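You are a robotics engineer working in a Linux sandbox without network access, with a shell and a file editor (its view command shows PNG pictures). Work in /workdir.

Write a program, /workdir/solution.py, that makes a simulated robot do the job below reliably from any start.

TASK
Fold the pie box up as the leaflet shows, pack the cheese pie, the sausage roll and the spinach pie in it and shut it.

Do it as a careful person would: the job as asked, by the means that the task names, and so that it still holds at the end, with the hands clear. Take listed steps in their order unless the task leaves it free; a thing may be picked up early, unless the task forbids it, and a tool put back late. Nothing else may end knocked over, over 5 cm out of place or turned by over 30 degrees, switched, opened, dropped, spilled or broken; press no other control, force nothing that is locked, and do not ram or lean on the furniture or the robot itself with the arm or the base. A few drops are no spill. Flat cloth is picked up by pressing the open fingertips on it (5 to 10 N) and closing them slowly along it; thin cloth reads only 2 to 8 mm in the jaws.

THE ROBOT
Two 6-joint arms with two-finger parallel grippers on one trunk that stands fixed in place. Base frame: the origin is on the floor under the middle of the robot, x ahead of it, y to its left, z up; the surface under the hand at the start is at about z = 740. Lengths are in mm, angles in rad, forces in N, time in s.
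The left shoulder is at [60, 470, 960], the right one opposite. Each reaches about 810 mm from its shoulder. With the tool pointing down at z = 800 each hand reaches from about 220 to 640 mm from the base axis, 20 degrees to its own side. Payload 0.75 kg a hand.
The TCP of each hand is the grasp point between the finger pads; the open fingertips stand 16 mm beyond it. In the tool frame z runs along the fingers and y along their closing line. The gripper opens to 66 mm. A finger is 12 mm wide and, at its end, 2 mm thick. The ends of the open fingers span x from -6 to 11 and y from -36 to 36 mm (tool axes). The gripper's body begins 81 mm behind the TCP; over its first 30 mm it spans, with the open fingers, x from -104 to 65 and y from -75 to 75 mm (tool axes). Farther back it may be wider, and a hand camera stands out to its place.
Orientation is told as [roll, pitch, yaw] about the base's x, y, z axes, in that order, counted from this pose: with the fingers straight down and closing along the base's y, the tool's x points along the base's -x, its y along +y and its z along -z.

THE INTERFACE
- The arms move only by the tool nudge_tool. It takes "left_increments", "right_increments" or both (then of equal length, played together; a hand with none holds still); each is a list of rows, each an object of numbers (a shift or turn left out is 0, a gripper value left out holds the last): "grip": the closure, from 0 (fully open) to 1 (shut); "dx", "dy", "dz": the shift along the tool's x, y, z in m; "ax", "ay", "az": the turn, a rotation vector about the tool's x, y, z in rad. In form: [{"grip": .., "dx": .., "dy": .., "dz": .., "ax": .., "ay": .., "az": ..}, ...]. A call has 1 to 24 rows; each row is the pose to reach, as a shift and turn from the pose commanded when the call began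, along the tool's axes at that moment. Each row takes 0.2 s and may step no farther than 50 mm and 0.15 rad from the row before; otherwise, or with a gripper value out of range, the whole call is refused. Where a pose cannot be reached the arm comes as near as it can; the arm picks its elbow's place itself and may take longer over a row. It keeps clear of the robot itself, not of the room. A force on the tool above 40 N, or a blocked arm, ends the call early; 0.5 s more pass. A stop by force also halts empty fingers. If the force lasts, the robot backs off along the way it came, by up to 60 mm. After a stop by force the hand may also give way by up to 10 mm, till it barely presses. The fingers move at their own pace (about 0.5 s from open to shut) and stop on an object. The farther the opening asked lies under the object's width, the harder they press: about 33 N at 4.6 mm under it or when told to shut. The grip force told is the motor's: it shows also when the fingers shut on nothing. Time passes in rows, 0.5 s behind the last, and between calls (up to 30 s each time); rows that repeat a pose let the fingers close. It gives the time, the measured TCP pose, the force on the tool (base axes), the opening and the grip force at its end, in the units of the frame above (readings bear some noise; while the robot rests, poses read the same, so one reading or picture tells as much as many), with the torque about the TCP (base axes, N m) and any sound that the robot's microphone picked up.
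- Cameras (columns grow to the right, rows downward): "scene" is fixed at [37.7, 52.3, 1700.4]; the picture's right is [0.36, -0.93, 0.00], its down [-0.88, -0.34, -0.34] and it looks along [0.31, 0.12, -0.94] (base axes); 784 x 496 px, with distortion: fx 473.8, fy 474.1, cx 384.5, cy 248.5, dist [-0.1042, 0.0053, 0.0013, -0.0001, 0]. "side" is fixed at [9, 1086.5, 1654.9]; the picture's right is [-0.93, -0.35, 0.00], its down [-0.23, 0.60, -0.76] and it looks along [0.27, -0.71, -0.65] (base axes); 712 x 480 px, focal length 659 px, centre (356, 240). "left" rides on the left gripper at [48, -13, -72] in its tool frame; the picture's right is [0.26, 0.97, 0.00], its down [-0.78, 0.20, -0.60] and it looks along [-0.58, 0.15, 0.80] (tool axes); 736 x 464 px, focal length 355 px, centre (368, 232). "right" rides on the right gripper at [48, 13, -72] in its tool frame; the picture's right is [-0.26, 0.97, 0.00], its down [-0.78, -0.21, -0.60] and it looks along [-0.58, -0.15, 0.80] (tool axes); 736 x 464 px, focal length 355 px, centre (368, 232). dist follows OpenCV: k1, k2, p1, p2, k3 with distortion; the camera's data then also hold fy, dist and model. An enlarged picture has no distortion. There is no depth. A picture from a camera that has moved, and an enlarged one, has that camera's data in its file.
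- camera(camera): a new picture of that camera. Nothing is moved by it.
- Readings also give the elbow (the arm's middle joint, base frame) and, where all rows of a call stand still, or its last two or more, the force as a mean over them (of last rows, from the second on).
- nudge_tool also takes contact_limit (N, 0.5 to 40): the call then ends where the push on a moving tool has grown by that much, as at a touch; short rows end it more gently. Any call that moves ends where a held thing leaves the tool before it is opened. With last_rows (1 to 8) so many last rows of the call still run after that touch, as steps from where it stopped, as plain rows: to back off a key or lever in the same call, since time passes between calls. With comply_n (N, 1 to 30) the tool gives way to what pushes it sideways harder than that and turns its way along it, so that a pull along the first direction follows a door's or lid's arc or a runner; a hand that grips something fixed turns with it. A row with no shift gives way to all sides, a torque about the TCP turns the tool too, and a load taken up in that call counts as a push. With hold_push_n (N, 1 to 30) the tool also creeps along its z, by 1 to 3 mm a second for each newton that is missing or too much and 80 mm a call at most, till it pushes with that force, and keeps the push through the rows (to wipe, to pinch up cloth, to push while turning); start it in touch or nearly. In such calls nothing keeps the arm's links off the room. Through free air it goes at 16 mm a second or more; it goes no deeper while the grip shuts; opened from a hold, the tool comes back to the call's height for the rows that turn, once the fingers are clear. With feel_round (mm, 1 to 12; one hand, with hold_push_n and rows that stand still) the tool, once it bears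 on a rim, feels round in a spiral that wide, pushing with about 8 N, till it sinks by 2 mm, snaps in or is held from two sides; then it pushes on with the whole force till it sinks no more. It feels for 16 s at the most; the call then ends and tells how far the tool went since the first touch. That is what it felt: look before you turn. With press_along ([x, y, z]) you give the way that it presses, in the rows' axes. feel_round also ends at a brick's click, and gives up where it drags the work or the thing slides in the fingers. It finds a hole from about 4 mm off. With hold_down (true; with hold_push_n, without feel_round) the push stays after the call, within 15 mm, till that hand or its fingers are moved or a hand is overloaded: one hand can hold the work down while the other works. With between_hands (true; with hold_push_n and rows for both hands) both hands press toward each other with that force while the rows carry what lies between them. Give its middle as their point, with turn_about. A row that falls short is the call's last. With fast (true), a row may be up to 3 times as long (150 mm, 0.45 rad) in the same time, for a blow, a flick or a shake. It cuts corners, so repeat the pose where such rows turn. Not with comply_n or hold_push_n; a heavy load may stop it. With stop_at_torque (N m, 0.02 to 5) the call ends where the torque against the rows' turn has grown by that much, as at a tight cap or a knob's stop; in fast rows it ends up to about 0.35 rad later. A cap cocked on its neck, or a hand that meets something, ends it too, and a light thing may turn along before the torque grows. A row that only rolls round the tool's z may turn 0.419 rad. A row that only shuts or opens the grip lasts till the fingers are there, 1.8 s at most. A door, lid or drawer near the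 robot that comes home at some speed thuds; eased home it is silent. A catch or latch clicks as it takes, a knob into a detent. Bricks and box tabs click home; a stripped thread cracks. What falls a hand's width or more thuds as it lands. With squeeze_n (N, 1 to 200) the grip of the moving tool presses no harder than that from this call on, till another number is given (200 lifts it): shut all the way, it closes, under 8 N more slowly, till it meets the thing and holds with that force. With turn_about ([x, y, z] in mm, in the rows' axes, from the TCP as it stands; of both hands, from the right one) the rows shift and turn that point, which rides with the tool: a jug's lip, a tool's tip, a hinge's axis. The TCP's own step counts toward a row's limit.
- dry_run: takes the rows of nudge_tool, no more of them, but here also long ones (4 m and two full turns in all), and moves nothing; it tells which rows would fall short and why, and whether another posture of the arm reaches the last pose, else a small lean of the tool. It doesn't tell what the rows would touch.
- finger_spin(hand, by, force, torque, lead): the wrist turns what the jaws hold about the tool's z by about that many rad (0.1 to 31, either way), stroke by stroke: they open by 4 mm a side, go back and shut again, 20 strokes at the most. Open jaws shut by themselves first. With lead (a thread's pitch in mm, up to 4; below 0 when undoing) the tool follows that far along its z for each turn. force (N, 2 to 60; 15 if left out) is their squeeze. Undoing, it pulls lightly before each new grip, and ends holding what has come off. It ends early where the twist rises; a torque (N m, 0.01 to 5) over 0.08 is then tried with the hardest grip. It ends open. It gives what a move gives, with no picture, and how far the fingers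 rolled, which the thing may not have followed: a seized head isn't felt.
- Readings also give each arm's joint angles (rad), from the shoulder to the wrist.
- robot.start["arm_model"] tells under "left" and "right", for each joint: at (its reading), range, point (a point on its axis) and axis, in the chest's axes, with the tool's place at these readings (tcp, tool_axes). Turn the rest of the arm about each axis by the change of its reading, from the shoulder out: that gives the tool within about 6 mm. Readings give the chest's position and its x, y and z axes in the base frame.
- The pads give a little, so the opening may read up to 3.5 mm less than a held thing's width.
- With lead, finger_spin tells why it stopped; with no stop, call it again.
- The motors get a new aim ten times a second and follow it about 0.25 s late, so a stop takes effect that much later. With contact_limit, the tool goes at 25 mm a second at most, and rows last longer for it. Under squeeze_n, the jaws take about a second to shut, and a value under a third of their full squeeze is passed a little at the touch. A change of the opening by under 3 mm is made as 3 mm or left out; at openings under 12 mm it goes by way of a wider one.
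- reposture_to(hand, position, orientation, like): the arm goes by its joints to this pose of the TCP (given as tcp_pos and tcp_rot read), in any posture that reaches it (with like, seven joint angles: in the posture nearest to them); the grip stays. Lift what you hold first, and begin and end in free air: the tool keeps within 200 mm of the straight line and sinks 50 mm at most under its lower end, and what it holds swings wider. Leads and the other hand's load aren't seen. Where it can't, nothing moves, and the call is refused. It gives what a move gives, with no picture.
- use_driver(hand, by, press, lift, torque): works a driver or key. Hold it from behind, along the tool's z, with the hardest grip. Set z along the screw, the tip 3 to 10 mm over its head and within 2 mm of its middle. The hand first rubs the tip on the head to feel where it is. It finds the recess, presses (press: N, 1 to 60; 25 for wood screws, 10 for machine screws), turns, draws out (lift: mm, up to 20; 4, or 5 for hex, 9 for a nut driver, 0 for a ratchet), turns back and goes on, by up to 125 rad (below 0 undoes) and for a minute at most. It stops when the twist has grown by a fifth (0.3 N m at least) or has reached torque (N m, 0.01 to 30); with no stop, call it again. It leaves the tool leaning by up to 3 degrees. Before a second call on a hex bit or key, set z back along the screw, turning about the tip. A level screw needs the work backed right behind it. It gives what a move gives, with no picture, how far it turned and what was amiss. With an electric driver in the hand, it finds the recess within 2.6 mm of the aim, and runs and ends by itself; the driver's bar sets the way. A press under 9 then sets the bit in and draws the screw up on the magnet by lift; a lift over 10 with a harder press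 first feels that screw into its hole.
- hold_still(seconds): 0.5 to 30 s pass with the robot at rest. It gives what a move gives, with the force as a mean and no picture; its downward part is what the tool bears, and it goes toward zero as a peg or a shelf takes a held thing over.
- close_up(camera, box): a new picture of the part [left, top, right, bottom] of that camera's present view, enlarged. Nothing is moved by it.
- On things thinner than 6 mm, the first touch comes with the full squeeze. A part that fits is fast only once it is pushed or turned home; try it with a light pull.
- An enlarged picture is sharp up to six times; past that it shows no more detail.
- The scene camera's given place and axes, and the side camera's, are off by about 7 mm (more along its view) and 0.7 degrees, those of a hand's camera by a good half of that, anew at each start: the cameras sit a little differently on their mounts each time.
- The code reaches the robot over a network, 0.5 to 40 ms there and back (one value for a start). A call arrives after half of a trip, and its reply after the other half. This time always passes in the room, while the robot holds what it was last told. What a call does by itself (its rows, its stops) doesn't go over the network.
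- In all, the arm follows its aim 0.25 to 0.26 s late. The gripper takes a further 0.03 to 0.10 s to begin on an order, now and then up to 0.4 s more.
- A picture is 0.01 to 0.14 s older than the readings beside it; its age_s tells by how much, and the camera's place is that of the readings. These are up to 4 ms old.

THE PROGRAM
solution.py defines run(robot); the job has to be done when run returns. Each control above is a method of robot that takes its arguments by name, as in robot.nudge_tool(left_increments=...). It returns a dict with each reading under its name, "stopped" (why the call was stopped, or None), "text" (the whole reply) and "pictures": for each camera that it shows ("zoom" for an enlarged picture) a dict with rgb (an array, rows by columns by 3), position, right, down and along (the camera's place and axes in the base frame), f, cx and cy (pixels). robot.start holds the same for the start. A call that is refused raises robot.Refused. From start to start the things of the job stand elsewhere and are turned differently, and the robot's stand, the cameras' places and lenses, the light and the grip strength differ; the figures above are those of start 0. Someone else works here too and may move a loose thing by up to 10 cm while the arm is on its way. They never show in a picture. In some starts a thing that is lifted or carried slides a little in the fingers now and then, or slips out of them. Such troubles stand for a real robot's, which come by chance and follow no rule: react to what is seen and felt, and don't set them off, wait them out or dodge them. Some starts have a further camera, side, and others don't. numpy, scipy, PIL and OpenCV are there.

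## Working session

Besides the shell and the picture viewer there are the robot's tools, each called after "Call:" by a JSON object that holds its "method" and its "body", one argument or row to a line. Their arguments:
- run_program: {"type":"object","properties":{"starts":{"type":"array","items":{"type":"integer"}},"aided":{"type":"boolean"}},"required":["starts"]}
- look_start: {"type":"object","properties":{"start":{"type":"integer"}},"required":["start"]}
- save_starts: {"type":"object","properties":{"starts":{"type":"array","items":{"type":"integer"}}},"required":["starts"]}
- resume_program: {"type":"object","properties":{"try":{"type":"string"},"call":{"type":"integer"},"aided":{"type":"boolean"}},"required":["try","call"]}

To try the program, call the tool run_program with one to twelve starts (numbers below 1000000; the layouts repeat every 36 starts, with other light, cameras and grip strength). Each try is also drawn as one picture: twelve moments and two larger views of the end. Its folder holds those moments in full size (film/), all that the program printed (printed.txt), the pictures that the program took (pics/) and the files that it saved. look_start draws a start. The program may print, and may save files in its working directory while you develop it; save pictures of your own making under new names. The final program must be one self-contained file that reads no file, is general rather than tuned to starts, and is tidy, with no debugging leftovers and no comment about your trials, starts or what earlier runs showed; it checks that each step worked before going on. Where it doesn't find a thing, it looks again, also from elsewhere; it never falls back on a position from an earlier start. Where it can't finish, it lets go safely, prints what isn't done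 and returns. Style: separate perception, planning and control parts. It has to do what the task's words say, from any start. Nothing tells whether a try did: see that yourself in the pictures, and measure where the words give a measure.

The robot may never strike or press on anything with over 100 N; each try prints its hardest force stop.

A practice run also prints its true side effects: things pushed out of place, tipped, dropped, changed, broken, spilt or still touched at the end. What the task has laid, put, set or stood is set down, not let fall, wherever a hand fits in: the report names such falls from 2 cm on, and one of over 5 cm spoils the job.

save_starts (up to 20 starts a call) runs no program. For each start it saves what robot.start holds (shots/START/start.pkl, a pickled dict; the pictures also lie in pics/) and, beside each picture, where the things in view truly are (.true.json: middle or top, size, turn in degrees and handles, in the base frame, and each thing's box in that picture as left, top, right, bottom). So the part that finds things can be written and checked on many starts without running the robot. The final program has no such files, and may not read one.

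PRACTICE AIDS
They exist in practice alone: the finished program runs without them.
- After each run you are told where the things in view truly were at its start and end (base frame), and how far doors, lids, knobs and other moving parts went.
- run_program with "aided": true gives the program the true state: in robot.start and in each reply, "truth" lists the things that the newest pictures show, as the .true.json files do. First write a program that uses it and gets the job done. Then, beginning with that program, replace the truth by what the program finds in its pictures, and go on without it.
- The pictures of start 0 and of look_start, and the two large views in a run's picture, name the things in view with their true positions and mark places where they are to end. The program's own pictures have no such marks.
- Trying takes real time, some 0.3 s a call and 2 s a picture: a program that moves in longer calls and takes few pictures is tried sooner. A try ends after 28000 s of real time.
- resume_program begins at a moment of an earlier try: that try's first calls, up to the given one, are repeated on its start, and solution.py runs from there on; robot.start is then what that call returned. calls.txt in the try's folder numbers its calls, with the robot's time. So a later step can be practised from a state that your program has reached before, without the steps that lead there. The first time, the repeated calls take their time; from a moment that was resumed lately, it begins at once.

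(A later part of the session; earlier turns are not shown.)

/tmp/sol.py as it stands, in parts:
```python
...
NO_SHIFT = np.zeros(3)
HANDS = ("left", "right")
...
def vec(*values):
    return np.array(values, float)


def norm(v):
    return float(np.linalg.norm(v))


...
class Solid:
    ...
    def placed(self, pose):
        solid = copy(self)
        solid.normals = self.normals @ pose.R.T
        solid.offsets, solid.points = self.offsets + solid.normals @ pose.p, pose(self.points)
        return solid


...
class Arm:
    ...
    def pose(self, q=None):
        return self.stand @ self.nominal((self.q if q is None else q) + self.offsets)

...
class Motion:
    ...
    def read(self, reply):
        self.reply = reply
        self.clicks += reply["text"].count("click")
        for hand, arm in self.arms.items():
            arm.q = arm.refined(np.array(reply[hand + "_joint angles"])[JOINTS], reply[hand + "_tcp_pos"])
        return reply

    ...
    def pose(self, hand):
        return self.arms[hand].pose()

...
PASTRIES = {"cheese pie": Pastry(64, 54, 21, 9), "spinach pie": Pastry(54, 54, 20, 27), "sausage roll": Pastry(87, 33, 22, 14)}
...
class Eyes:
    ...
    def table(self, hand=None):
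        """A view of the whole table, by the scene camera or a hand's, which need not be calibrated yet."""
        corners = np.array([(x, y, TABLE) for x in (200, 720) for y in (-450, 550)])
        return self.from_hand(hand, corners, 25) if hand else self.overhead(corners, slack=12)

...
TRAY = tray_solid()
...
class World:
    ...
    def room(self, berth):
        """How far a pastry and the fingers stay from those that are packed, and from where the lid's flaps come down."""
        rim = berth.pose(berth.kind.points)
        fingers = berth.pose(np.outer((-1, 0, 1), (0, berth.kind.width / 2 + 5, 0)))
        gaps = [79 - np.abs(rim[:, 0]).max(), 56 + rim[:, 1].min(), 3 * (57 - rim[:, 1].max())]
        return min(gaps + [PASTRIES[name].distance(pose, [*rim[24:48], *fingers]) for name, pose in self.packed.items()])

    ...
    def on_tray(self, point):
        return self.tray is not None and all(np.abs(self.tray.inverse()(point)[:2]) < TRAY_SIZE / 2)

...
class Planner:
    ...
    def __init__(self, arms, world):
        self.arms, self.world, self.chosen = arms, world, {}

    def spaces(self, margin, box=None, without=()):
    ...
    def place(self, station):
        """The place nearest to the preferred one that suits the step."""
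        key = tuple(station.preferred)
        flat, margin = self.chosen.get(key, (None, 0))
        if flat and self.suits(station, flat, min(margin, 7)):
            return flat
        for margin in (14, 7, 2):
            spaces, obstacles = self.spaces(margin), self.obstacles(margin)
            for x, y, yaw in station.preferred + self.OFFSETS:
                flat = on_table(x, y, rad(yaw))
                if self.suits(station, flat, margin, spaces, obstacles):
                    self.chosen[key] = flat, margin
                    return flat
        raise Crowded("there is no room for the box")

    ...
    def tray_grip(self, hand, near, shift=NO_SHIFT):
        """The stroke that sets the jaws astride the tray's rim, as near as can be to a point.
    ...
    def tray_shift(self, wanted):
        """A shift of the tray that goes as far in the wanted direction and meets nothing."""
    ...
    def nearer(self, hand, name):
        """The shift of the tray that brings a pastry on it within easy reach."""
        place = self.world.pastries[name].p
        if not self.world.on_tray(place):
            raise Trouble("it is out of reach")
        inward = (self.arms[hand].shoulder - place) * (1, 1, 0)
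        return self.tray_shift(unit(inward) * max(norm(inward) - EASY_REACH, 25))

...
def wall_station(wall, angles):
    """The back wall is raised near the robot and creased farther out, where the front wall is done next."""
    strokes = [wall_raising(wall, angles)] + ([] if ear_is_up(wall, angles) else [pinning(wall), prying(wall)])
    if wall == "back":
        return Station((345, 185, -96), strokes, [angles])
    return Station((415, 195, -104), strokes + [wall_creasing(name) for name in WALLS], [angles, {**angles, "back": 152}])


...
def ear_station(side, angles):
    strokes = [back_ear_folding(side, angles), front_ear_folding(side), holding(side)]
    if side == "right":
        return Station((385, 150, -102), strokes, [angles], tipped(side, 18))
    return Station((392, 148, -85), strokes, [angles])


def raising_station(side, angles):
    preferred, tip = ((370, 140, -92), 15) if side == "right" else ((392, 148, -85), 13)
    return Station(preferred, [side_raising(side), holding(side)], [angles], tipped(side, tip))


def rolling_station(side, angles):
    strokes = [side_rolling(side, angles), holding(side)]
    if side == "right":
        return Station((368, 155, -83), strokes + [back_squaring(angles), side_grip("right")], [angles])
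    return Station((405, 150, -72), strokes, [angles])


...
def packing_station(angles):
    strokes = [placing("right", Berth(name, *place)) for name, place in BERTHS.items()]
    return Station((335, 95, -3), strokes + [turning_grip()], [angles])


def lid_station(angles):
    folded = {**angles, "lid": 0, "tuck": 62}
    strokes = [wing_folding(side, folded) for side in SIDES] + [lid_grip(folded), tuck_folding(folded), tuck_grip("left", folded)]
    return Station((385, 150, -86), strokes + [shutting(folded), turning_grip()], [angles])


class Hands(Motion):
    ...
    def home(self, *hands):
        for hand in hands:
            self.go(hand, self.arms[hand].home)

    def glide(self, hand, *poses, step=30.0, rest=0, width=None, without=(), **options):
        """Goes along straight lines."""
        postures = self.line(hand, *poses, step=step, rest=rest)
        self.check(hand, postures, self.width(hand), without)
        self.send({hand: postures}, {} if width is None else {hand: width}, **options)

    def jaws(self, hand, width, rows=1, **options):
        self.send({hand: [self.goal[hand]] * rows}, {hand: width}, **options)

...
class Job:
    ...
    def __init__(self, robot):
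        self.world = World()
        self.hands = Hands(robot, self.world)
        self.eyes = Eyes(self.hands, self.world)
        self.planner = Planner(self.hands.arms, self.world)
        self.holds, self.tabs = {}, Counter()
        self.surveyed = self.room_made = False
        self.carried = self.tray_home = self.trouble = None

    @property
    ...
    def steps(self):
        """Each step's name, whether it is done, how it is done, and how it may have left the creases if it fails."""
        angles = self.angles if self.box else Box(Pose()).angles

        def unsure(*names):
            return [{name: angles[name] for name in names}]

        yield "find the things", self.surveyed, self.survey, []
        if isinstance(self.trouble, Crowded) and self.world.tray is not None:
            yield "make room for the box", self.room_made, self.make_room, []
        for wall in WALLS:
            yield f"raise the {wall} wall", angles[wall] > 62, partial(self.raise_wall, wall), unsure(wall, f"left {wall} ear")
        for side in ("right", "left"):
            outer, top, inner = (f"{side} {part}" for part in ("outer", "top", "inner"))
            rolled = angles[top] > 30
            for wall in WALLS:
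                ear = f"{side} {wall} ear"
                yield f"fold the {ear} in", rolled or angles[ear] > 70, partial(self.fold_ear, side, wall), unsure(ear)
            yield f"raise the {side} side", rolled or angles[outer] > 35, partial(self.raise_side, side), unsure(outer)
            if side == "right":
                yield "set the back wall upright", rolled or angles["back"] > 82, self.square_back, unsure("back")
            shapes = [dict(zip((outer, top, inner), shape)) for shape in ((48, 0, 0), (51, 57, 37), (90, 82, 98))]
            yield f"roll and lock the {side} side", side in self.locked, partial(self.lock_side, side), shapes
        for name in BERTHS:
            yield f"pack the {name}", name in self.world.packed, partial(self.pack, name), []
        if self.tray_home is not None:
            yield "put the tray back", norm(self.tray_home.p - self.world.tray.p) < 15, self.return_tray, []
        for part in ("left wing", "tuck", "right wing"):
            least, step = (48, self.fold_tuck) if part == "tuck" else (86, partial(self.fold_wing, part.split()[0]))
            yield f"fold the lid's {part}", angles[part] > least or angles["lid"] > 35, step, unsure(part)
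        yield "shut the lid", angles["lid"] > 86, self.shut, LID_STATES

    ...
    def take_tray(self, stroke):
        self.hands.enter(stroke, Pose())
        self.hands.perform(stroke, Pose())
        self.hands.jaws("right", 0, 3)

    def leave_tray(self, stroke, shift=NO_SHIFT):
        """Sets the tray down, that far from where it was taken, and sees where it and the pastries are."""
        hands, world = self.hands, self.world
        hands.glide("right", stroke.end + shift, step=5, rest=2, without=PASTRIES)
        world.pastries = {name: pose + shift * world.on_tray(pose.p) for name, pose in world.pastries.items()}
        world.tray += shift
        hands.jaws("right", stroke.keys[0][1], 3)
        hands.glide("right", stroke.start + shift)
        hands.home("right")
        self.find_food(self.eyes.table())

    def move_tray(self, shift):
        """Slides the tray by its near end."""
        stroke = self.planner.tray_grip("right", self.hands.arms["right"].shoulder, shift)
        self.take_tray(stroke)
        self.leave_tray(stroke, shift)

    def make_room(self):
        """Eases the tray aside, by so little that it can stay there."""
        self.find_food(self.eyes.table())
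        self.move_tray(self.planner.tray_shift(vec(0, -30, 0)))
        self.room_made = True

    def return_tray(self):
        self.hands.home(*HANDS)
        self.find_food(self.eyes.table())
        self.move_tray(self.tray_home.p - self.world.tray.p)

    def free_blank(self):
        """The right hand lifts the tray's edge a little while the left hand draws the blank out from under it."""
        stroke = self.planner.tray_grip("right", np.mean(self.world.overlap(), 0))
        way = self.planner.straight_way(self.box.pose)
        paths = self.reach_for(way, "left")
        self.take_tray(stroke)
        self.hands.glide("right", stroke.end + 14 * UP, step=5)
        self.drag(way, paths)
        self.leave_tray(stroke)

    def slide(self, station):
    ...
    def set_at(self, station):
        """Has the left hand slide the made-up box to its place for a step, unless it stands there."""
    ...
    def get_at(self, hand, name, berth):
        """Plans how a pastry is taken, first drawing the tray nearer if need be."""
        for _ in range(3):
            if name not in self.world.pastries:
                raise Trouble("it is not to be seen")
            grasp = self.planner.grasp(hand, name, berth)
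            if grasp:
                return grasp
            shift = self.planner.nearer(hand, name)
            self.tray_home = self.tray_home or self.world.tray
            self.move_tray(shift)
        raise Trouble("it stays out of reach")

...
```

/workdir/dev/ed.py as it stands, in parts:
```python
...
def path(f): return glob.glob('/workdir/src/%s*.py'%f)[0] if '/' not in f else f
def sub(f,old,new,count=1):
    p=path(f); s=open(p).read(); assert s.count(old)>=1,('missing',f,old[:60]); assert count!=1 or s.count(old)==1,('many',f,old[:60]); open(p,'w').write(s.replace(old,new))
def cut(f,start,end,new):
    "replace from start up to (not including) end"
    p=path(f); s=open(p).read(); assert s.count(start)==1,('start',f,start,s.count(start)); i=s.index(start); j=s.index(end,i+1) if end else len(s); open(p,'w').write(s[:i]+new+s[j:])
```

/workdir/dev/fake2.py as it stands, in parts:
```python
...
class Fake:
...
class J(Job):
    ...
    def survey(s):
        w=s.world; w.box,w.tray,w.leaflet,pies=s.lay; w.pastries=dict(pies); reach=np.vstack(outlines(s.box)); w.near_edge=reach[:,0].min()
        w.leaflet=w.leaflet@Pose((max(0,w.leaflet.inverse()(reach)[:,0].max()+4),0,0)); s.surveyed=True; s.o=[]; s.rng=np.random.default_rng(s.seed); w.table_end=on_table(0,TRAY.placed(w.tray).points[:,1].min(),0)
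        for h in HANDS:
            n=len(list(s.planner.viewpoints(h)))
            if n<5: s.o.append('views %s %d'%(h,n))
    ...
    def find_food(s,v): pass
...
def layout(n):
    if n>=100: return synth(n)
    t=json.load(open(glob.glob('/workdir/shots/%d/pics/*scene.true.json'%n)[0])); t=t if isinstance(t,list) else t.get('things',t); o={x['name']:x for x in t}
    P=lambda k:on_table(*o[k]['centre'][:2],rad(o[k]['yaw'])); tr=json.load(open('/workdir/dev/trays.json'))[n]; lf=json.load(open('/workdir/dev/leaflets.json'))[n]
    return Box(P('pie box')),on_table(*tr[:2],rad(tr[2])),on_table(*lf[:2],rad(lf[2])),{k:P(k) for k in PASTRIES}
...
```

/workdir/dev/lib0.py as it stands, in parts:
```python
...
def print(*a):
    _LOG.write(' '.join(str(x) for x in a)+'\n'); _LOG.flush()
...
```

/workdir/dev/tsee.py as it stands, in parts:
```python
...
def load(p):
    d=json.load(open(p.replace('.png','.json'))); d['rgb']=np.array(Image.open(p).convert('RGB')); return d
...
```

```bash
cd /workdir; cat dev/fake2.py | cut -c1-260; cat dev/off.py; cat mk
```

```text
# kinematic stand-in, beliefs taken as true: python3 dev/fake2.py 0 1 2 ...
import sys,os,pickle,json,glob,time,subprocess
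subprocess.run(['/workdir/mk','final','out=/tmp/sol.py']); exec(open('/tmp/sol.py').read())
np.set_printoptions(precision=1,suppress=True)
class Fake:
    class Refused(Exception): pass
    def __init__(s,st):
        s.st=st; s.A={h:Arm(h,st) for h in HANDS}; s.q={h:s.A[h].home.copy() for h in HANDS}; s.w={h:66 for h in HANDS}; s.t=0; s.F={h:np.zeros(3) for h in HANDS}; s.obj=0
        [setattr(a,'comfort',lambda q,a=a:a.limits.T) for a in s.A.values()]; s.cmd={h:s.A[h].nominal(s.q[h]-s.A[h].lag(s.q[h],0)) for h in HANDS}; s.start={**st,**s.rep()}; s.start['pictures']=st['pictures']
    def rep(s,text=''):
        r={'time_s':s.t,'stopped':None,'text':text+' click'*(s.w['left']<1 and s.w['right']<1)}
        for h in HANDS: r.update({h+'_joint angles':np.insert(s.q[h],2,0).tolist(),h+'_tcp_pos':s.A[h].nominal(s.q[h]).p,h+'_width':s.w[h],h+'_contact_force':s.F[h],h+'_finger_force':0})
        return r
    def to(s,h,P):
        q=s.A[h].solve(P,s.q[h],slack=.02)
        if q is None: return h+' hand out of reach'
        q=q+s.A[h].lag(q,0); s.cmd[h]=P
        A=s.A[h]; tip=min((vec(2,y*s.w[h]/2,16) for y in(-1,1)),key=lambda t:A.nominal(q)(t)[2]); p=A.nominal(q)(tip); s.F[h]=np.zeros(3)
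        if p[2]<TABLE+1:
            an=A.nominal(s.q[h])(tip); an[2]=TABLE+1; C=np.stack([A.nominal(A.loaded(q,e,tip))(tip)-p for e in np.eye(3)],1)
            for _ in range(60):
                F=np.linalg.solve(C,an-p)
                if norm(F[:2])<=1.3*F[2]: break
                an[:2]-=0.7*unit(F[:2])
            q=A.loaded(q,F,tip); s.F[h]=F
        s.q[h]=q; return ''
    def nudge_tool(s,hold_push_n=None,**k):
        t=''
        for h in HANDS:
            c=s.cmd[h]
            for r in k.get(h+'_increments',[]):
                t+=s.to(h,c@Pose([1000*r[x] for x in('dx','dy','dz')],turn([r[x] for x in('ax','ay','az')]))); s.w[h]=66*(1-r['grip']) if 'grip' in r else s.w[h]
            if hold_push_n and h+'_increments' in k:
                P=s.A[h].nominal(s.q[h]); z=min(P((2,y*s.w[h]/2,16))[2] for y in(-1,1))
                if z<TABLE+22: s.to(h,s.cmd[h]+vec(0,0,TABLE+2-z))
        s.t+=0.5+0.2*len(k.get('left_increments') or k['right_increments']); return s.rep(t)
    def reposture_to(s,hand,position,orientation,like=None): s.t+=.7; s.q[hand]=np.array(like)[JOINTS]; return s.rep(s.to(hand,Pose(position,Rotation.from_euler('xyz',orientation).as_matrix()@FINGERS_DOWN)))
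    def hold_still(s,seconds): s.t+=seconds; return s.rep()
import traceback
Eyes.table=lambda s:None
class J(Job):
    TRIES=3
    def survey(s):
        w=s.world; w.box,w.tray,w.leaflet,pies=s.lay; w.pastries=dict(pies); reach=np.vstack(outlines(s.box)); w.near_edge=reach[:,0].min()
        w.leaflet=w.leaflet@Pose((max(0,w.leaflet.inverse()(reach)[:,0].max()+4),0,0)); s.surveyed=True; s.o=[]; s.rng=np.random.default_rng(s.seed); w.table_end=on_table(0,TRAY.placed(w.tray).points[:,1].min(),0)
        for h in HANDS:
            n=len(list(s.planner.viewpoints(h)))
            if n<5: s.o.append('views %s %d'%(h,n))
    def perceive(s,g,pd,*a):
        box=g[0]; k=float(os.environ.get('N',0))*(0.25 if pd[0]<10 else 1); d=s.rng.normal(0,1,3)*k; ch={n:a+s.rng.normal(0,k*1.5) for n,a in box.angles.items() if 10<a and a!=90 and a!=84 and n!='lid' and 'wing' not in n}
        box=Box(Pose(box.pose.p+(3*d[0],3*d[1],0),turn((0,0,rad(1.5*d[2])))@box.pose.R),{**box.angles,**ch})
        return box.but({'back':79}) if box.angles['back']==84 else box
    def find_pastry(s,n): return s.box.pose.inverse()@s.world.pastries[n]
    def spot(s,h,poses): return poses
    def feel(s,*a): pass
    def move_tray(s,shift): s.o.append('[tray %s]'%shift[:2]); super().move_tray(shift)
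    def find_food(s,v): pass
    def turn_to(s,hand,point,azimuth,elevation):
        if s.planner.viewpoint(hand,s.box.pose(point),deg(s.box.yaw)+azimuth,elevation) is None: s.o.append('no views %s'%(point,))
        super().turn_to(hand,point,azimuth,elevation)
    def attempt(s,name,step,creases):
        t=time.time()
        def g():
            try: step()
            except Exception as e: s.o.append('\n   !! %s: %s %s\n  '%(name,e,'<'.join(f.name for f in traceback.extract_tb(e.__traceback__)[:0:-1]))); raise
        b=s.box; super().attempt(name,g,creases)
        if b is None or not close_to(b.pose,s.box.pose,3,1): f=s.holds.get('left') or s.holds.get('right'); p=f.flat if f else s.box.pose; s.o.append('%s(%d,%d,%d)'%(''.join(w[0] for w in name.split() if w!='the'),*p.p[:2],round(deg(Box(p).yaw))))
        if time.time()-t>6: s.o.append('[%.0fs]'%(time.time()-t))
def synth(n):
    r=np.random.default_rng(n); U=r.uniform
    while True:
        b=Box(on_table(U(295,402),U(230,325) if n%2 else U(15,230),rad(U(-130,-55)))); x,y=b.pose.p[:2]
        t=on_table(U(350,515),y-U(330,440),U(-3.14,3.14)); l=on_table(x+U(280,345),y+U(-70,70),rad(U(-3,3)))
        g=Solids({'t':TRAY.placed(t)}).gaps(Solids({k:v.placed(b.pose) for k,v in bulk({}).items()})).min()
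        if (g>0 or n%3==0 and (np.abs(t.inverse()(b.pose(RIM))[:,:2])-TRAY_SIZE/2).max(1).min()>-45) and TRAY.placed(t).points[:,0].min()>x-150 and TRAY.placed(t).points[:,0].max()<l.p[0]-10: break
    return b,t,l,{k:t@Pose((0,d,0)) for k,d in (('cheese pie',-88),('sausage roll',0),('spinach pie',88))}
def layout(n):
    if n>=100: return synth(n)
    t=json.load(open(glob.glob('/workdir/shots/%d/pics/*scene.true.json'%n)[0])); t=t if isinstance(t,list) else t.get('things',t); o={x['name']:x for x in t}
    P=lambda k:on_table(*o[k]['centre'][:2],rad(o[k]['yaw'])); tr=json.load(open('/workdir/dev/trays.json'))[n]; lf=json.load(open('/workdir/dev/leaflets.json'))[n]
    return Box(P('pie box')),on_table(*tr[:2],rad(tr[2])),on_table(*lf[:2],rad(lf[2])),{k:P(k) for k in PASTRIES}
print_=print
if __name__=='__main__':
  for n in map(int,sys.argv[1:]):
    print=lambda *a:None
    j=J(Fake(pickle.load(open('/workdir/shots/%d/start.pkl'%(n%20),'rb')))); j.lay=layout(n); t=time.time(); j.seed=int(os.environ.get('S',0))
    if j.seed:
        r=np.random.default_rng(j.seed*1000+n); b,tr,l,pies=j.lay; D=lambda P,mm,dg:Pose(P.p+(*r.normal(0,mm,2),0),turn((0,0,rad(r.normal(0,dg))))@P.R); t2=D(tr,3,1)
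        j.lay=Box(D(b.pose,3,.7)),t2,D(l,6,1),{k:t2@tr.inverse()@p for k,p in pies.items()}
        for a in j.hands.arms.values(): a.offsets=rad(r.normal(0,1,6))*(.15,.15,.15,1.2,1.2,1.2)
    j.run()
    if os.environ.get('R'):
        for a in ({'lid':0,'tuck':64,'left wing':80},{'lid':48,'tuck':64},{'lid':75,'tuck':98}): j.world.box=Box(j.box.pose+vec(-20,0,0),{**j.angles,**a}); j.run()
    print_(n,'y%.0f ty%.0f'%(j.lay[0].pose.p[1],TRAY.placed(j.lay[1]).points[:,1].max()),*(j.o if os.environ.get('V') else [x for x in j.o if '!!' in x or '[' in x or 'views' in x]),'t%.0f cpu%.0f'%(j.hands.reply['time_s'],time.time()-t),flush=True)
import os,pickle; os.chdir('/tmp'); exec(open('/workdir/solution.py').read()); os.chdir('/workdir')
ST=pickle.load(open('shots/1/start.pkl','rb')); A={h:Arm(h,ST) for h in HANDS}
#!/usr/bin/env python3
"""./mk [final] [truth] [stop=NAME] [from=RUN:START:CALL] [with=file]"""
import sys,glob,pickle,py_compile
a=dict((x.split('=',1)+[True])[:2] for x in sys.argv[1:])
s=''.join(open(f).read() for f in sorted(glob.glob('/workdir/src/*.py'),key=lambda f:f.replace('g2_','gz_')))
if 'final' not in a:
    state=None
    if 'from' in a:
        r,n,c=map(int,a['from'].split(':')); state=c,pickle.load(open('/workdir/runs/%03d_start%d/rec.pkl'%(r,n),'rb'))['states'][c]
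    s+='\nTRUTH=%r; STOP=%r; STATE=%r\n'%('truth' in a,a.get('stop'),state)+open('/workdir/dev/hook.py').read()
    if 'with' in a: s+=open(a['with']).read()
out=a.get('out','/workdir/solution.py'); open(out,'w').write(s); py_compile.compile(out,doraise=True)
```

```bash
cd /workdir; cat src/j_hands.py src/e_motion.py
```

```text
class Hands(Motion):
    """Moves that keep clear of what is known to stand around. A move that is cut short raises Trouble."""

    def __init__(self, robot, world):
        super().__init__(robot)
        self.world = world

    def space(self, hand, box=None, without=()):
        other = self.arms[OTHER[hand]]
        parts = {"other " + name: part for name, part in arm_parts(other, other.q, self.width(other.name)).items()}
        return Space(self.arms[hand], {**self.world.things(without), **parts}, box)

    def send(self, rows, widths=None, **options):
        grips = {hand: 1 - np.clip(np.asarray(width, float) / OPEN, 0, 1) for hand, width in (widths or {}).items()}
        stop = self.play(rows, grips, **options)
        if stop or "out of reach" in self.reply["text"]:
            raise Trouble(stop or "a hand could not reach its place")

    def check(self, hand, postures, widths, without=()):
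        space = self.space(hand, without=without)
        for q, width in zip(postures, np.broadcast_to(widths, len(postures))):
            gap, part, thing = space.nearest(q, width, ("table", "tray"))
            if gap < (-12 if thing.startswith("other") else -3 if thing in PASTRIES else 1):
                raise Cramped(f"the {hand} hand's {part} would meet the {thing}")

    def go(self, hand, q, width=None):
        """Goes to a posture round whatever is in the way; the wrist is turned over or back high up."""
        arm = self.arms[hand]
        if q[4] * self.goal[hand][4] < 0:
            self.go(hand, arm.gate(q[4] > 0), width)
            self.reposture(hand, arm.gate(q[4] < 0))
        self.regain(hand)
        if np.abs(q - self.goal[hand]).max() < 1e-3 and width is None:
            return
        space, widest = self.space(hand, self.world.box), max(self.width(hand), width or 0)
        route = space.route(self.goal[hand], q, widest) or space.route(self.goal[hand], q, widest, 12)
        if route is None:
            raise Cramped(f"the {hand} hand finds no way round the {space.nearest(q, widest)[2]}")
        self.send({hand: self.swing(hand, *route)}, {} if width is None else {hand: width})

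    def home(self, *hands):
        for hand in hands:
            self.go(hand, self.arms[hand].home)

    def glide(self, hand, *poses, step=30.0, rest=0, width=None, without=(), **options):
        """Goes along straight lines."""
        postures = self.line(hand, *poses, step=step, rest=rest)
        self.check(hand, postures, self.width(hand), without)
        self.send({hand: postures}, {} if width is None else {hand: width}, **options)

    def jaws(self, hand, width, rows=1, **options):
        self.send({hand: [self.goal[hand]] * rows}, {hand: width}, **options)

    def draw_back(self, hand, distance):
        self.glide(hand, self.meant(hand) @ Pose((0, 0, -distance)), step=20)

    def enter(self, stroke, frame, keep_grip=False):
        """Goes to the start of a stroke."""
        pose, width = stroke.keys[0]
        q = self.arms[stroke.hand].posture(frame @ pose, slack=0.15, over=stroke.over)
        if q is None:
            raise Cramped(f"the {stroke.hand} hand cannot reach {np.round(frame(pose.p))}")
        self.go(stroke.hand, q, None if keep_grip else width)

    def perform(self, stroke, frame, legs=slice(1, None), keep_grip=False, without=()):
        """Makes these legs of a stroke, coming to rest after each."""
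        hand = stroke.hand
        for leg in stroke.legs[legs]:
            postures, widths = self.postures(hand, [frame @ pose for pose, _ in leg]), [width for _, width in leg]
            self.check(hand, postures, widths, without)
            self.send({hand: postures}, {} if keep_grip else {hand: widths})

    def toward(self, hand, q, rows):
        return [self.goal[hand] + (q - self.goal[hand]) * (i + 1) / rows for i in range(rows)]

    def from_here(self, hand, poses, tip=TIP):
        """Postures for poses that start from where a pushing arm truly is."""
        return self.postures(hand, poses, tip, seed=self.arms[hand].q)

    def bear(self, hand, force, q=None, tip=TIP, rows=4):
        """Pushes with a force against what holds the tip back."""
        arm = self.arms[hand]
        self.send({hand: self.toward(hand, arm.loaded(arm.q if q is None else q, force, tip), rows)})

    def ease_off(self, hand, width):
        """Stops pushing and opens the jaws to that width."""
        self.send({hand: self.toward(hand, self.arms[hand].q.copy(), 3)}, {hand: width}, squeeze_n=200)

    def unload(self, hand, shift):
        """Stops pushing and goes off by the shift."""
        pose, count = self.pose(hand), 1 + int(norm(shift) / 15)
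        away = self.from_here(hand, [pose + shift * (i + 1) / count for i in range(count)])
        self.send({hand: self.toward(hand, self.arms[hand].q.copy(), 2) + away})

    def pin(self, hand, force):
        """Presses the shut fingers down, somewhat along their own line so that they don't skid."""
        way = 0.47 * self.pose(hand).R[:, 2] * (1, 1, 0) - UP
        self.bear(hand, 0.6 * force * way, self.goal[hand])
        gain = 0.8
        for _ in range(3):
            self.bear(hand, gain * force * way, rows=2)
            missing = force - self.force(hand)[2]
            if abs(missing) < 3:
                break
            gain = min(gain + 0.8 * missing / force, 1.3)

    def pry(self, hand, edge, outward, length):
        """From the table beside a flap: slides a fingertip against its edge and, pushing on, lifts it by friction."""
        arm, tip, down, push = self.arms[hand], fingertip(OPEN / 2), 9, 9
        self.bear(hand, -0.7 * down * UP, self.goal[hand], tip)
        start = self.pose(hand)
        slide = -outward * ((start(tip) - edge) @ outward + 3)
        rows = [arm.loaded(q, -down * (UP + 0.8 * outward), tip)
                for q in self.from_here(hand, [start + slide * share for share in np.linspace(0, 1, 5)], tip)]
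        self.send({hand: self.toward(hand, rows[0], 2) + rows[1:]})
        self.bear(hand, -down * UP - (push + 3) * outward, tip=tip)
        start, angles = self.pose(hand), rad(np.arange(0, 61, 5))
        spokes = [outward * np.cos(angle) + UP * np.sin(angle) for angle in angles]
        arc = [Pose(start(tip) + (spoke - outward) * length, turn(0.35 * angle * np.cross(outward, UP)) @ start.R) @ Pose(-tip)
               for spoke, angle in zip(spokes, angles)]
        rows = [arm.loaded(q, -push * spoke, tip) for q, spoke in zip(self.from_here(hand, arc, tip), spokes)]
        self.send({hand: self.toward(hand, rows[0], 2) + rows[1:]})
        self.unload(hand, 25 * spokes[-1])

    def drag(self, paths, push=9):
        """Presses shut fingers on the blank and takes it along, slowly and leading by its friction."""
        pressing = {"hold_push_n": push, "press": -UP}
        for hand, poses in paths.items():
            self.glide(hand, poses[0] + 8 * UP)
        self.send({hand: [self.goal[hand]] * 9 for hand in paths}, **pressing)
        rows = {}
        for hand, marks in paths.items():
            rise = (self.meant(hand).p - marks[0].p) * UP
            poses = marks[:1] + [a.toward(b, share) for a, b in zip(marks, marks[1:]) for share in (1 / 3, 2 / 3, 1)]
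            postures = self.postures(hand, [pose + rise for pose in poses[1:]])
            steps = np.diff([pose(TIP) for pose in poses], axis=0)
            pulls = [0.6 * push * step / max(norm(step), 0.7) for step in steps]
            rows[hand] = [self.arms[hand].loaded(q, pull) for q, pull in zip(postures, pulls)]
            rows[hand] += [rows[hand][-1], postures[-1], postures[-1]]
        self.send(rows, **pressing)
        self.send({hand: self.line(hand, self.meant(hand) + 50 * UP) for hand in paths})


class Trouble(Exception):
    """A step that did not go as planned."""


class Cramped(Trouble):
    """A move for which a hand lacks the reach or the room."""


class Crowded(Trouble):
    """A step for which the table has no free place within reach."""


STIFFNESS = 2.0


class Motion:
    """Moves the arms along paths of true tool poses, making up for the joints' sag and friction."""

    def __init__(self, robot):
        self.robot = robot
        self.arms = {h: Arm(h, robot.start) for h in HANDS}
        self.clicks = 0
        self.read(robot.start)
        self.aim, self.goal, self.way, self.sure = {}, {}, {}, {}
        for hand in HANDS:
            self.forget(hand)
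            self.sure[hand] = False

    def read(self, reply):
        self.reply = reply
        self.clicks += reply["text"].count("click")
        for hand, arm in self.arms.items():
            arm.q = arm.refined(np.array(reply[hand + "_joint angles"])[JOINTS], reply[hand + "_tcp_pos"])
        return reply

    def forget(self, hand):
        """Takes the arm's command to be where the arm is."""
        arm = self.arms[hand]
        self.aim[hand], self.goal[hand], self.way[hand] = arm.nominal(arm.q), arm.q.copy(), np.zeros(6)
        self.sure[hand] = False

    def pose(self, hand):
        return self.arms[hand].pose()

    def meant(self, hand):
        """The pose that the hand was last sent to."""
        return self.arms[hand].pose(self.goal[hand])

    def force(self, hand):
        return np.array(self.reply[hand + "_contact_force"], float)

    def width(self, hand):
        return self.reply[hand + "_width"]

    def postures(self, hand, poses, tip=TIP, slack=0.06, seed=None):
        arm, result = self.arms[hand], [self.goal[hand] if seed is None else seed]
        for pose in poses:
            q = arm.solve(pose, result[-1], tip, slack)
            if q is None:
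                raise Cramped(f"the {hand} hand cannot reach {np.round(pose.p)}")
            result.append(q)
        return result[1:]

    def command(self, hand, q):
        """The pose to command so that the arm goes on to the posture."""
        arm = self.arms[hand]
        self.way[hand] = np.clip(self.way[hand] + (q - self.goal[hand]) / 0.004, -1, 1)
        self.goal[hand] = q
        low, high = arm.limits.T
        return arm.nominal(np.clip(q - arm.lag(q, self.way[hand]), low + 0.005, high - 0.005))

    def play(self, rows, grip=None, press=None, **options):
        """Plays rows of joint postures, {hand: [q]}; tells why the call was stopped, if it was."""
        count = max(len(r) for r in rows.values())
        for first in range(0, count, 24):
            request, played = {}, {}
            for hand, postures in rows.items():
                played[hand] = [(self.goal[hand], self.aim[hand])]
                for i in range(first, min(first + 24, count)):
                    q = postures[min(i, len(postures) - 1)]
                    played[hand].append((q, self.within_step(played[hand][-1][1], self.command(hand, q))))
                closures = np.broadcast_to((grip or {}).get(hand), count)[first:]
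                request[hand + "_increments"] = [self.row(hand, pose, closure)
                                                 for (_, pose), closure in zip(played[hand][1:], closures)]
            if press is not None:
                options["press_along"] = unit(sum(press @ self.aim[hand].R for hand in rows)).tolist()
            reply = self.read(self.robot.nudge_tool(**request, **options))
            self.follow(played, press, options.get("hold_push_n", 0))
            if reply["stopped"]:
                return reply["stopped"]
        return None

    def follow(self, played, press, push):
        """Works out where the last call has left the commands."""
        stop = self.reply["stopped"] or ""
        on_line = "lies on the row's line" in stop
        for hand, arm in self.arms.items():
            if "force" in stop and not on_line or hand + " hand out of reach" in self.reply["text"]:
                self.forget(hand)
            elif hand in played:
                now = arm.nominal(arm.q)
                self.aim[hand] = played[hand][-1][1]
                if stop:
                    marks = [pose for _, pose in played[hand]]
                    between = [a.toward(b, s) for a, b in zip(marks, marks[1:]) for s in np.linspace(0, 1, 9)]
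                    self.aim[hand] = min(between, key=lambda pose: norm(pose.p - now.p))
                    self.goal[hand], self.sure[hand] = arm.q.copy(), False
                if press is not None:
                    crept = press * ((now.p - arm.nominal(self.goal[hand]).p) @ press)
                    self.aim[hand] += crept + press * push / STIFFNESS
                    q = arm.solve(self.meant(hand) + crept, self.goal[hand], slack=0.3)
                    self.goal[hand], self.sure[hand] = arm.q.copy() if q is None else q, False

    @staticmethod
    def within_step(start, pose):
        shift, angle = start.gap(pose)
        return start.toward(pose, min(1.0, 49 / max(shift, 1e-9), 0.147 / max(angle, 1e-9)))

    def row(self, hand, pose, grip):
        step = self.aim[hand].inverse() @ pose
        values = np.r_[step.p / 1000, turn_vector(step.R)]
        row = {key: float(v) for key, v in zip(("dx", "dy", "dz", "ax", "ay", "az"), values)}
        if grip is not None:
            row["grip"] = float(grip)
        return row

    def regain(self, hand):
        """In free air: sets the command anew in absolute terms, once it is no longer known exactly."""
        if not self.sure[hand]:
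            self.reposture(hand, self.goal[hand])

    def reposture(self, hand, q):
        pose = self.command(hand, q)
        angles = Rotation.from_matrix(pose.R @ FINGERS_DOWN).as_euler("xyz")
        self.read(self.robot.reposture_to(hand=hand, position=pose.p.tolist(), orientation=angles.tolist(),
                                          like=np.insert(q, 2, 0).tolist()))
        self.aim[hand], self.sure[hand] = pose, True

    def line(self, hand, *poses, step=30.0, rest=0, tip=TIP):
        """Postures along straight lines from the present goal through the poses."""
        path, start = [], self.meant(hand)
        for pose in poses:
            shift, angle = start.gap(pose)
            count = max(1, int(np.ceil(max(shift / step, angle / 0.12))))
            path += [start.toward(pose, (i + 1) / count) for i in range(count)]
            start = pose
        return self.postures(hand, path + [start] * rest, tip)

    def swing(self, hand, *goals):
        """Postures along straight lines in joint space."""
        arm, path = self.arms[hand], []
        start = self.goal[hand]
        for goal in goals:
            marks = [arm.nominal(start + (goal - start) * s) for s in np.linspace(0, 1, 13)]
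            gaps = np.array([a.gap(b) for a, b in zip(marks, marks[1:])])
            effort = np.r_[0, np.cumsum(np.maximum(gaps[:, 0] / 38, gaps[:, 1] / 0.125) + 1e-6)]
            count = int(np.ceil(effort[-1]))
            shares = np.interp(np.linspace(0, effort[-1], count + 1)[1:], effort, np.linspace(0, 1, 13))
            path += [start + (goal - start) * s for s in shares]
            start = goal
        return path

    def wait(self, seconds):
        self.read(self.robot.hold_still(seconds=seconds))
```

```bash
cd /workdir; cat > dev/margins.py <<'E'
import sys
sys.argv,args=sys.argv[:1],sys.argv[1:]
src=open('/workdir/dev/fake2.py').read().split("if __name__=='__main__':")[0]; exec(src)
for n in map(int,args):
    j=J(Fake(pickle.load(open('/workdir/shots/%d/start.pkl'%(n%20),'rb')))); j.lay=layout(n); j.seed=0; j.survey()
    o=[]
    for shift in (0,-30):
        j.world.tray=j.lay[1]+vec(0,shift,0); j.world.pastries={k:p+vec(0,shift,0) for k,p in j.lay[3].items()}; j.planner.chosen={}
        A=dict(j.lay[0].angles); B={**A,'back':84}; C={**B,'front':86}; D={**C,'right back ear':89,'right front ear':89}; E={**D,'right outer':48}
        F={**E,'right outer':90,'right top':90,'right inner':90,'back':89,'front':89}; G={**F,'left back ear':89,'left front ear':89}; H={**G,'left outer':48}; K={**H,'left outer':90,'left top':90,'left inner':90}
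        S=dict(bw=wall_station('back',A),fw=wall_station('front',B),re=ear_station('right',C),rr=raising_station('right',D),rl=rolling_station('right',E),le=ear_station('left',F),lr=raising_station('left',G),ll=rolling_station('left',H),pk=packing_station(K),lid=lid_station(K))
        r=[]
        for k,s in S.items():
            try: j.planner.place(s); m=j.planner.chosen[tuple(s.preferred)][1]; j.planner.chosen={}
            except Trouble: m=-1
            if m<14: r.append('%s:%d'%(k,m))
        o.append(' '.join(r))
        if not r: break
    print(n,'ty%.0f'%TRAY.placed(j.lay[1]).points[:,1].max(),'lf%.0f'%j.world.leaflet.p[0],' | '.join(o),flush=True)
E
OMP_NUM_THREADS=1 timeout 570 python3 dev/margins.py $(seq 0 31)
```

```text
0 ty41 lf626 pk:2 | 
1 ty-116 lf673 
2 ty-47 lf622 
3 ty-5 lf669 
4 ty-79 lf664 
5 ty-61 lf618 
6 ty-128 lf656 
7 ty-32 lf609 
8 ty-213 lf652 
9 ty97 lf682 rl:7 ll:7 pk:2 | pk:7
10 ty-155 lf652 
11 ty4 lf664 
12 ty-112 lf670 
13 ty0 lf663 
14 ty-15 lf608 
15 ty-138 lf664 
16 ty-173 lf608 
17 ty-153 lf619 
18 ty50 lf712 
19 ty32 lf618 
20 ty-57 lf671 
21 ty40 lf730 bw:2 pk:-1 | bw:7 pk:2
22 ty-68 lf658 
23 ty-18 lf708 
24 ty117 lf670 pk:7 | 
25 ty-182 lf606 
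26 ty-182 lf621 
27 ty-57 lf618 
28 ty-25 lf682 
29 ty-11 lf654 
30 ty-143 lf626 
31 ty-152 lf647 
```

```bash
cd /workdir; cat dev/ed.py; grep -n "__add__\|__sub__\|NO_SHIFT =\|def toward\|def gap" -A3 src/a_geo.py src/*.py | grep -v "^--" | head -50; cat /tmp/b1.txt
```

```text
# tiny editor: from ed import *; sub(file, old, new)
import glob
def path(f): return glob.glob('/workdir/src/%s*.py'%f)[0] if '/' not in f else f
def sub(f,old,new,count=1):
    p=path(f); s=open(p).read(); assert s.count(old)>=1,('missing',f,old[:60]); assert count!=1 or s.count(old)==1,('many',f,old[:60]); open(p,'w').write(s.replace(old,new))
def cut(f,start,end,new):
    "replace from start up to (not including) end"
    p=path(f); s=open(p).read(); assert s.count(start)==1,('start',f,start,s.count(start)); i=s.index(start); j=s.index(end,i+1) if end else len(s); open(p,'w').write(s[:i]+new+s[j:])
src/a_geo.py:16:NO_SHIFT = np.zeros(3)
src/a_geo.py-17-HANDS = ("left", "right")
src/a_geo.py-18-FINGERS_DOWN = np.diag([-1.0, 1.0, -1.0])
src/a_geo.py-19-
src/a_geo.py:64:    def __add__(self, shift):
src/a_geo.py-65-        return Pose(self.p + shift, self.R)
src/a_geo.py-66-
src/a_geo.py-67-    def inverse(self):
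src/a_geo.py:70:    def toward(self, other, share):
src/a_geo.py-71-        w = turn_vector(other.R @ self.R.T)
src/a_geo.py-72-        return Pose(self.p + share * (other.p - self.p), turn(share * w) @ self.R)
src/a_geo.py-73-
src/a_geo.py:74:    def gap(self, other):
src/a_geo.py-75-        return norm(other.p - self.p), norm(turn_vector(other.R @ self.R.T))
src/a_geo.py-76-
src/a_geo.py-77-
src/a_geo.py:136:    def gaps(self, other):
src/a_geo.py-137-        """The distance of each solid here from each solid there, on the low side; below zero where they overlap."""
src/a_geo.py-138-        return np.minimum(self.reach(other), other.reach(self).T)
src/a_geo.py:16:NO_SHIFT = np.zeros(3)
src/a_geo.py-17-HANDS = ("left", "right")
src/a_geo.py-18-FINGERS_DOWN = np.diag([-1.0, 1.0, -1.0])
src/a_geo.py-19-
src/a_geo.py:64:    def __add__(self, shift):
src/a_geo.py-65-        return Pose(self.p + shift, self.R)
src/a_geo.py-66-
src/a_geo.py-67-    def inverse(self):
src/a_geo.py:70:    def toward(self, other, share):
src/a_geo.py-71-        w = turn_vector(other.R @ self.R.T)
src/a_geo.py-72-        return Pose(self.p + share * (other.p - self.p), turn(share * w) @ self.R)
src/a_geo.py-73-
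src/a_geo.py:74:    def gap(self, other):
src/a_geo.py-75-        return norm(other.p - self.p), norm(turn_vector(other.R @ self.R.T))
src/a_geo.py-76-
src/a_geo.py-77-
src/a_geo.py:136:    def gaps(self, other):
src/a_geo.py-137-        """The distance of each solid here from each solid there, on the low side; below zero where they overlap."""
src/a_geo.py-138-        return np.minimum(self.reach(other), other.reach(self).T)
src/d_space.py:75:    def gap(self, q, width, touch=()):
src/d_space.py-76-        return self.nearest(q, width, touch)[0]
src/d_space.py-77-
src/d_space.py-78-    def stride(self, a, b):
src/i_plan.py:28:    def gaps(self, name, frame):
src/i_plan.py-29-        """How wide the gap to the next pastry is on either side of this one, along the frame's x."""
src/i_plan.py-30-        sides = [frame([(s * PASTRIES[name].width / 2, y, 0) for y in (-7, 0, 7)]) for s in (-1, 1)]
src/i_plan.py-31-        return np.array([min([50] + [PASTRIES[other].distance(pose, side) for other, pose in self.pastries.items()
src/j_hands.py:75:    def toward(self, hand, q, rows):
src/j_hands.py-76-        return [self.goal[hand] + (q - self.goal[hand]) * (i + 1) / rows for i in range(rows)]
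src/j_hands.py-77-
src/j_hands.py-78-    def from_here(self, hand, poses, tip=TIP):
0 y276 ty43 views right 4 t763 cpu26
1 y167 ty-115 t702 cpu18
2 y156 ty-51 views right 4 t728 cpu20
3 y175 ty-6 views right 4 t760 cpu20
4 y221 ty-79 views right 4 t735 cpu22
5 y166 ty-60 views right 4 t733 cpu22
6 y113 ty-132 t740 cpu21
7 y277 ty-36 views right 4 t741 cpu25
8 y13 ty-221 t738 cpu21
9 y317 ty101 views right 4 [6s] [25s] [11s] [10s] [9s] t747 cpu75
10 y93 ty-153 t708 cpu18
11 y315 ty2 views right 4 t737 cpu21
```

```bash
cd /workdir; cp -r src /tmp/src_083; cat > /tmp/e.py <<'E'
import sys; sys.path.insert(0,'/workdir/dev')
from ed import *
sub('k_','''        self.surveyed = self.room_made = False
        self.carried = self.tray_home = self.trouble = None
''','''        self.surveyed, self.tray_offset = False, NO_SHIFT
        self.carried = self.trouble = None
''')
sub('k_','''        if isinstance(self.trouble, Crowded) and self.world.tray is not None:
            yield "make room for the box", self.room_made, self.make_room, []
''','''        if isinstance(self.trouble, Crowded):
            yield "make room for the box", self.planner.lenient, self.make_room, []
''')
sub('k_','''        if self.tray_home is not None:
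            yield "put the tray back", norm(self.tray_home.p - self.world.tray.p) < 15, self.return_tray, []
''','''        yield "put the tray back", norm(self.tray_offset) < 22, self.return_tray, []
''')
cut('k_','    def leave_tray(','    def free_blank(','''    def leave_tray(self, stroke, shift=NO_SHIFT):
        """Sets the tray down, that far from where it was taken, and sees where it and the pastries are."""
        hands, world, before = self.hands, self.world, self.world.tray
        hands.glide("right", stroke.end + shift, step=5, rest=2, without=PASTRIES)
        world.pastries = {name: pose + shift * world.on_tray(pose.p) for name, pose in world.pastries.items()}
        world.tray += shift
        hands.jaws("right", stroke.keys[0][1], 3)
        hands.glide("right", stroke.start + shift)
        hands.home("right")
        self.find_food(self.eyes.table())
        self.tray_offset = self.tray_offset + world.tray.p - before.p

    def move_tray(self, shift):
        """Slides the tray by its near end."""
        stroke = self.planner.tray_grip("right", self.hands.arms["right"].shoulder, shift)
        self.take_tray(stroke)
        self.leave_tray(stroke, shift)

    def make_room(self):
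        """Slides the tray aside. If the table is still crowded after that, the box has to do with less room."""
        self.planner.lenient = True
        self.find_food(self.eyes.table())
        if self.world.tray is not None:
            self.move_tray(self.planner.tray_shift(vec(0, -60, 0)))

    def return_tray(self):
        """First the box goes to where it will be shut, clear of the tray's own place."""
        world, tray = self.world, self.world.tray
        world.tray += -self.tray_offset
        try:
            self.set_at(lid_station(self.angles))
        finally:
            world.tray = tray
        self.hands.home(*HANDS)
        self.find_food(self.eyes.table())
        self.move_tray(-self.tray_offset)

''')
sub('k_','''            shift = self.planner.nearer(hand, name)
            self.tray_home = self.tray_home or self.world.tray
            self.move_tray(shift)
''','''            self.move_tray(self.planner.nearer(hand, name))
''')
sub('i_','''        self.arms, self.world, self.chosen = arms, world, {}
''','''        self.arms, self.world, self.chosen, self.lenient = arms, world, {}, False
''')
sub('i_','for margin in (14, 7, 2):','for margin in (14, 7, 2) if self.lenient else (14, 7):')
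E
python3 /tmp/e.py; pkill -f fake2.py; V=1 W=600 ./fk 21 9 0 24
```

```text
21 y272 ty40 ft(425,272,-82) 
   !! raise the back wall: there is no room for the box place<stands_for<slide<raise_wall
   [8s] [tray [  0. -60.]] rbw(427,207,-104) frbei(385,150,-102) rrs(370,140,-92) sbwu(368,155,-83) flbei(392,148,-85) rls(392,148,-85) ralls(405,150,-72) pcp(371,59,-3) [tray [-0. 60.]] ptb(385,162,-86) sl(375,161,-86) t780 cpu33
0 y276 ty41 views right 4 ft(322,276,-76) rbw(427,267,-104) frbei(385,150,-102) rrs(370,140,-92) sbwu(368,155,-83) flbei(392,148,-85) rls(392,148,-85) ralls(405,150,-72) 
   !! pack the cheese pie: there is no room for the box place<stands_for<set_at<pack
   [7s] [tray [  0. -60.]] pcp(347,71,-3) [tray [-0. 60.]] ptb(385,150,-86) sl(375,149,-86) t789 cpu33
9 y315 ty97 views right 4 ft(384,315,-69) rbw(403,231,-108) frbei(385,150,-102) rrs(370,140,-92) sbwu(356,155,-83) [24s] flbei(368,160,-93) rls(368,160,-93) ralls(369,174,-72) [10s] 
   !! pack the cheese pie: there is no room for the box place<stands_for<set_at<pack
   [7s] [tray [  0. -60.]] pcp(335,83,-3) [6s] [tray [-0. 60.]] ptb(373,174,-90) sl(363,174,-90) t797 cpu72
24 y330 ty117 views right 4 ft(361,330,-67) rbw(415,207,-108) frbei(385,150,-102) rrs(370,140,-92) sbwu(368,155,-83) rls(380,148,-85) ralls(381,150,-72) [tray [-30.1 -69.6]] pcp(335,83,-3) [tray [30.1 69.6]] ptb(385,150,-86) sl(375,149,-86) t770 cpu26
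```

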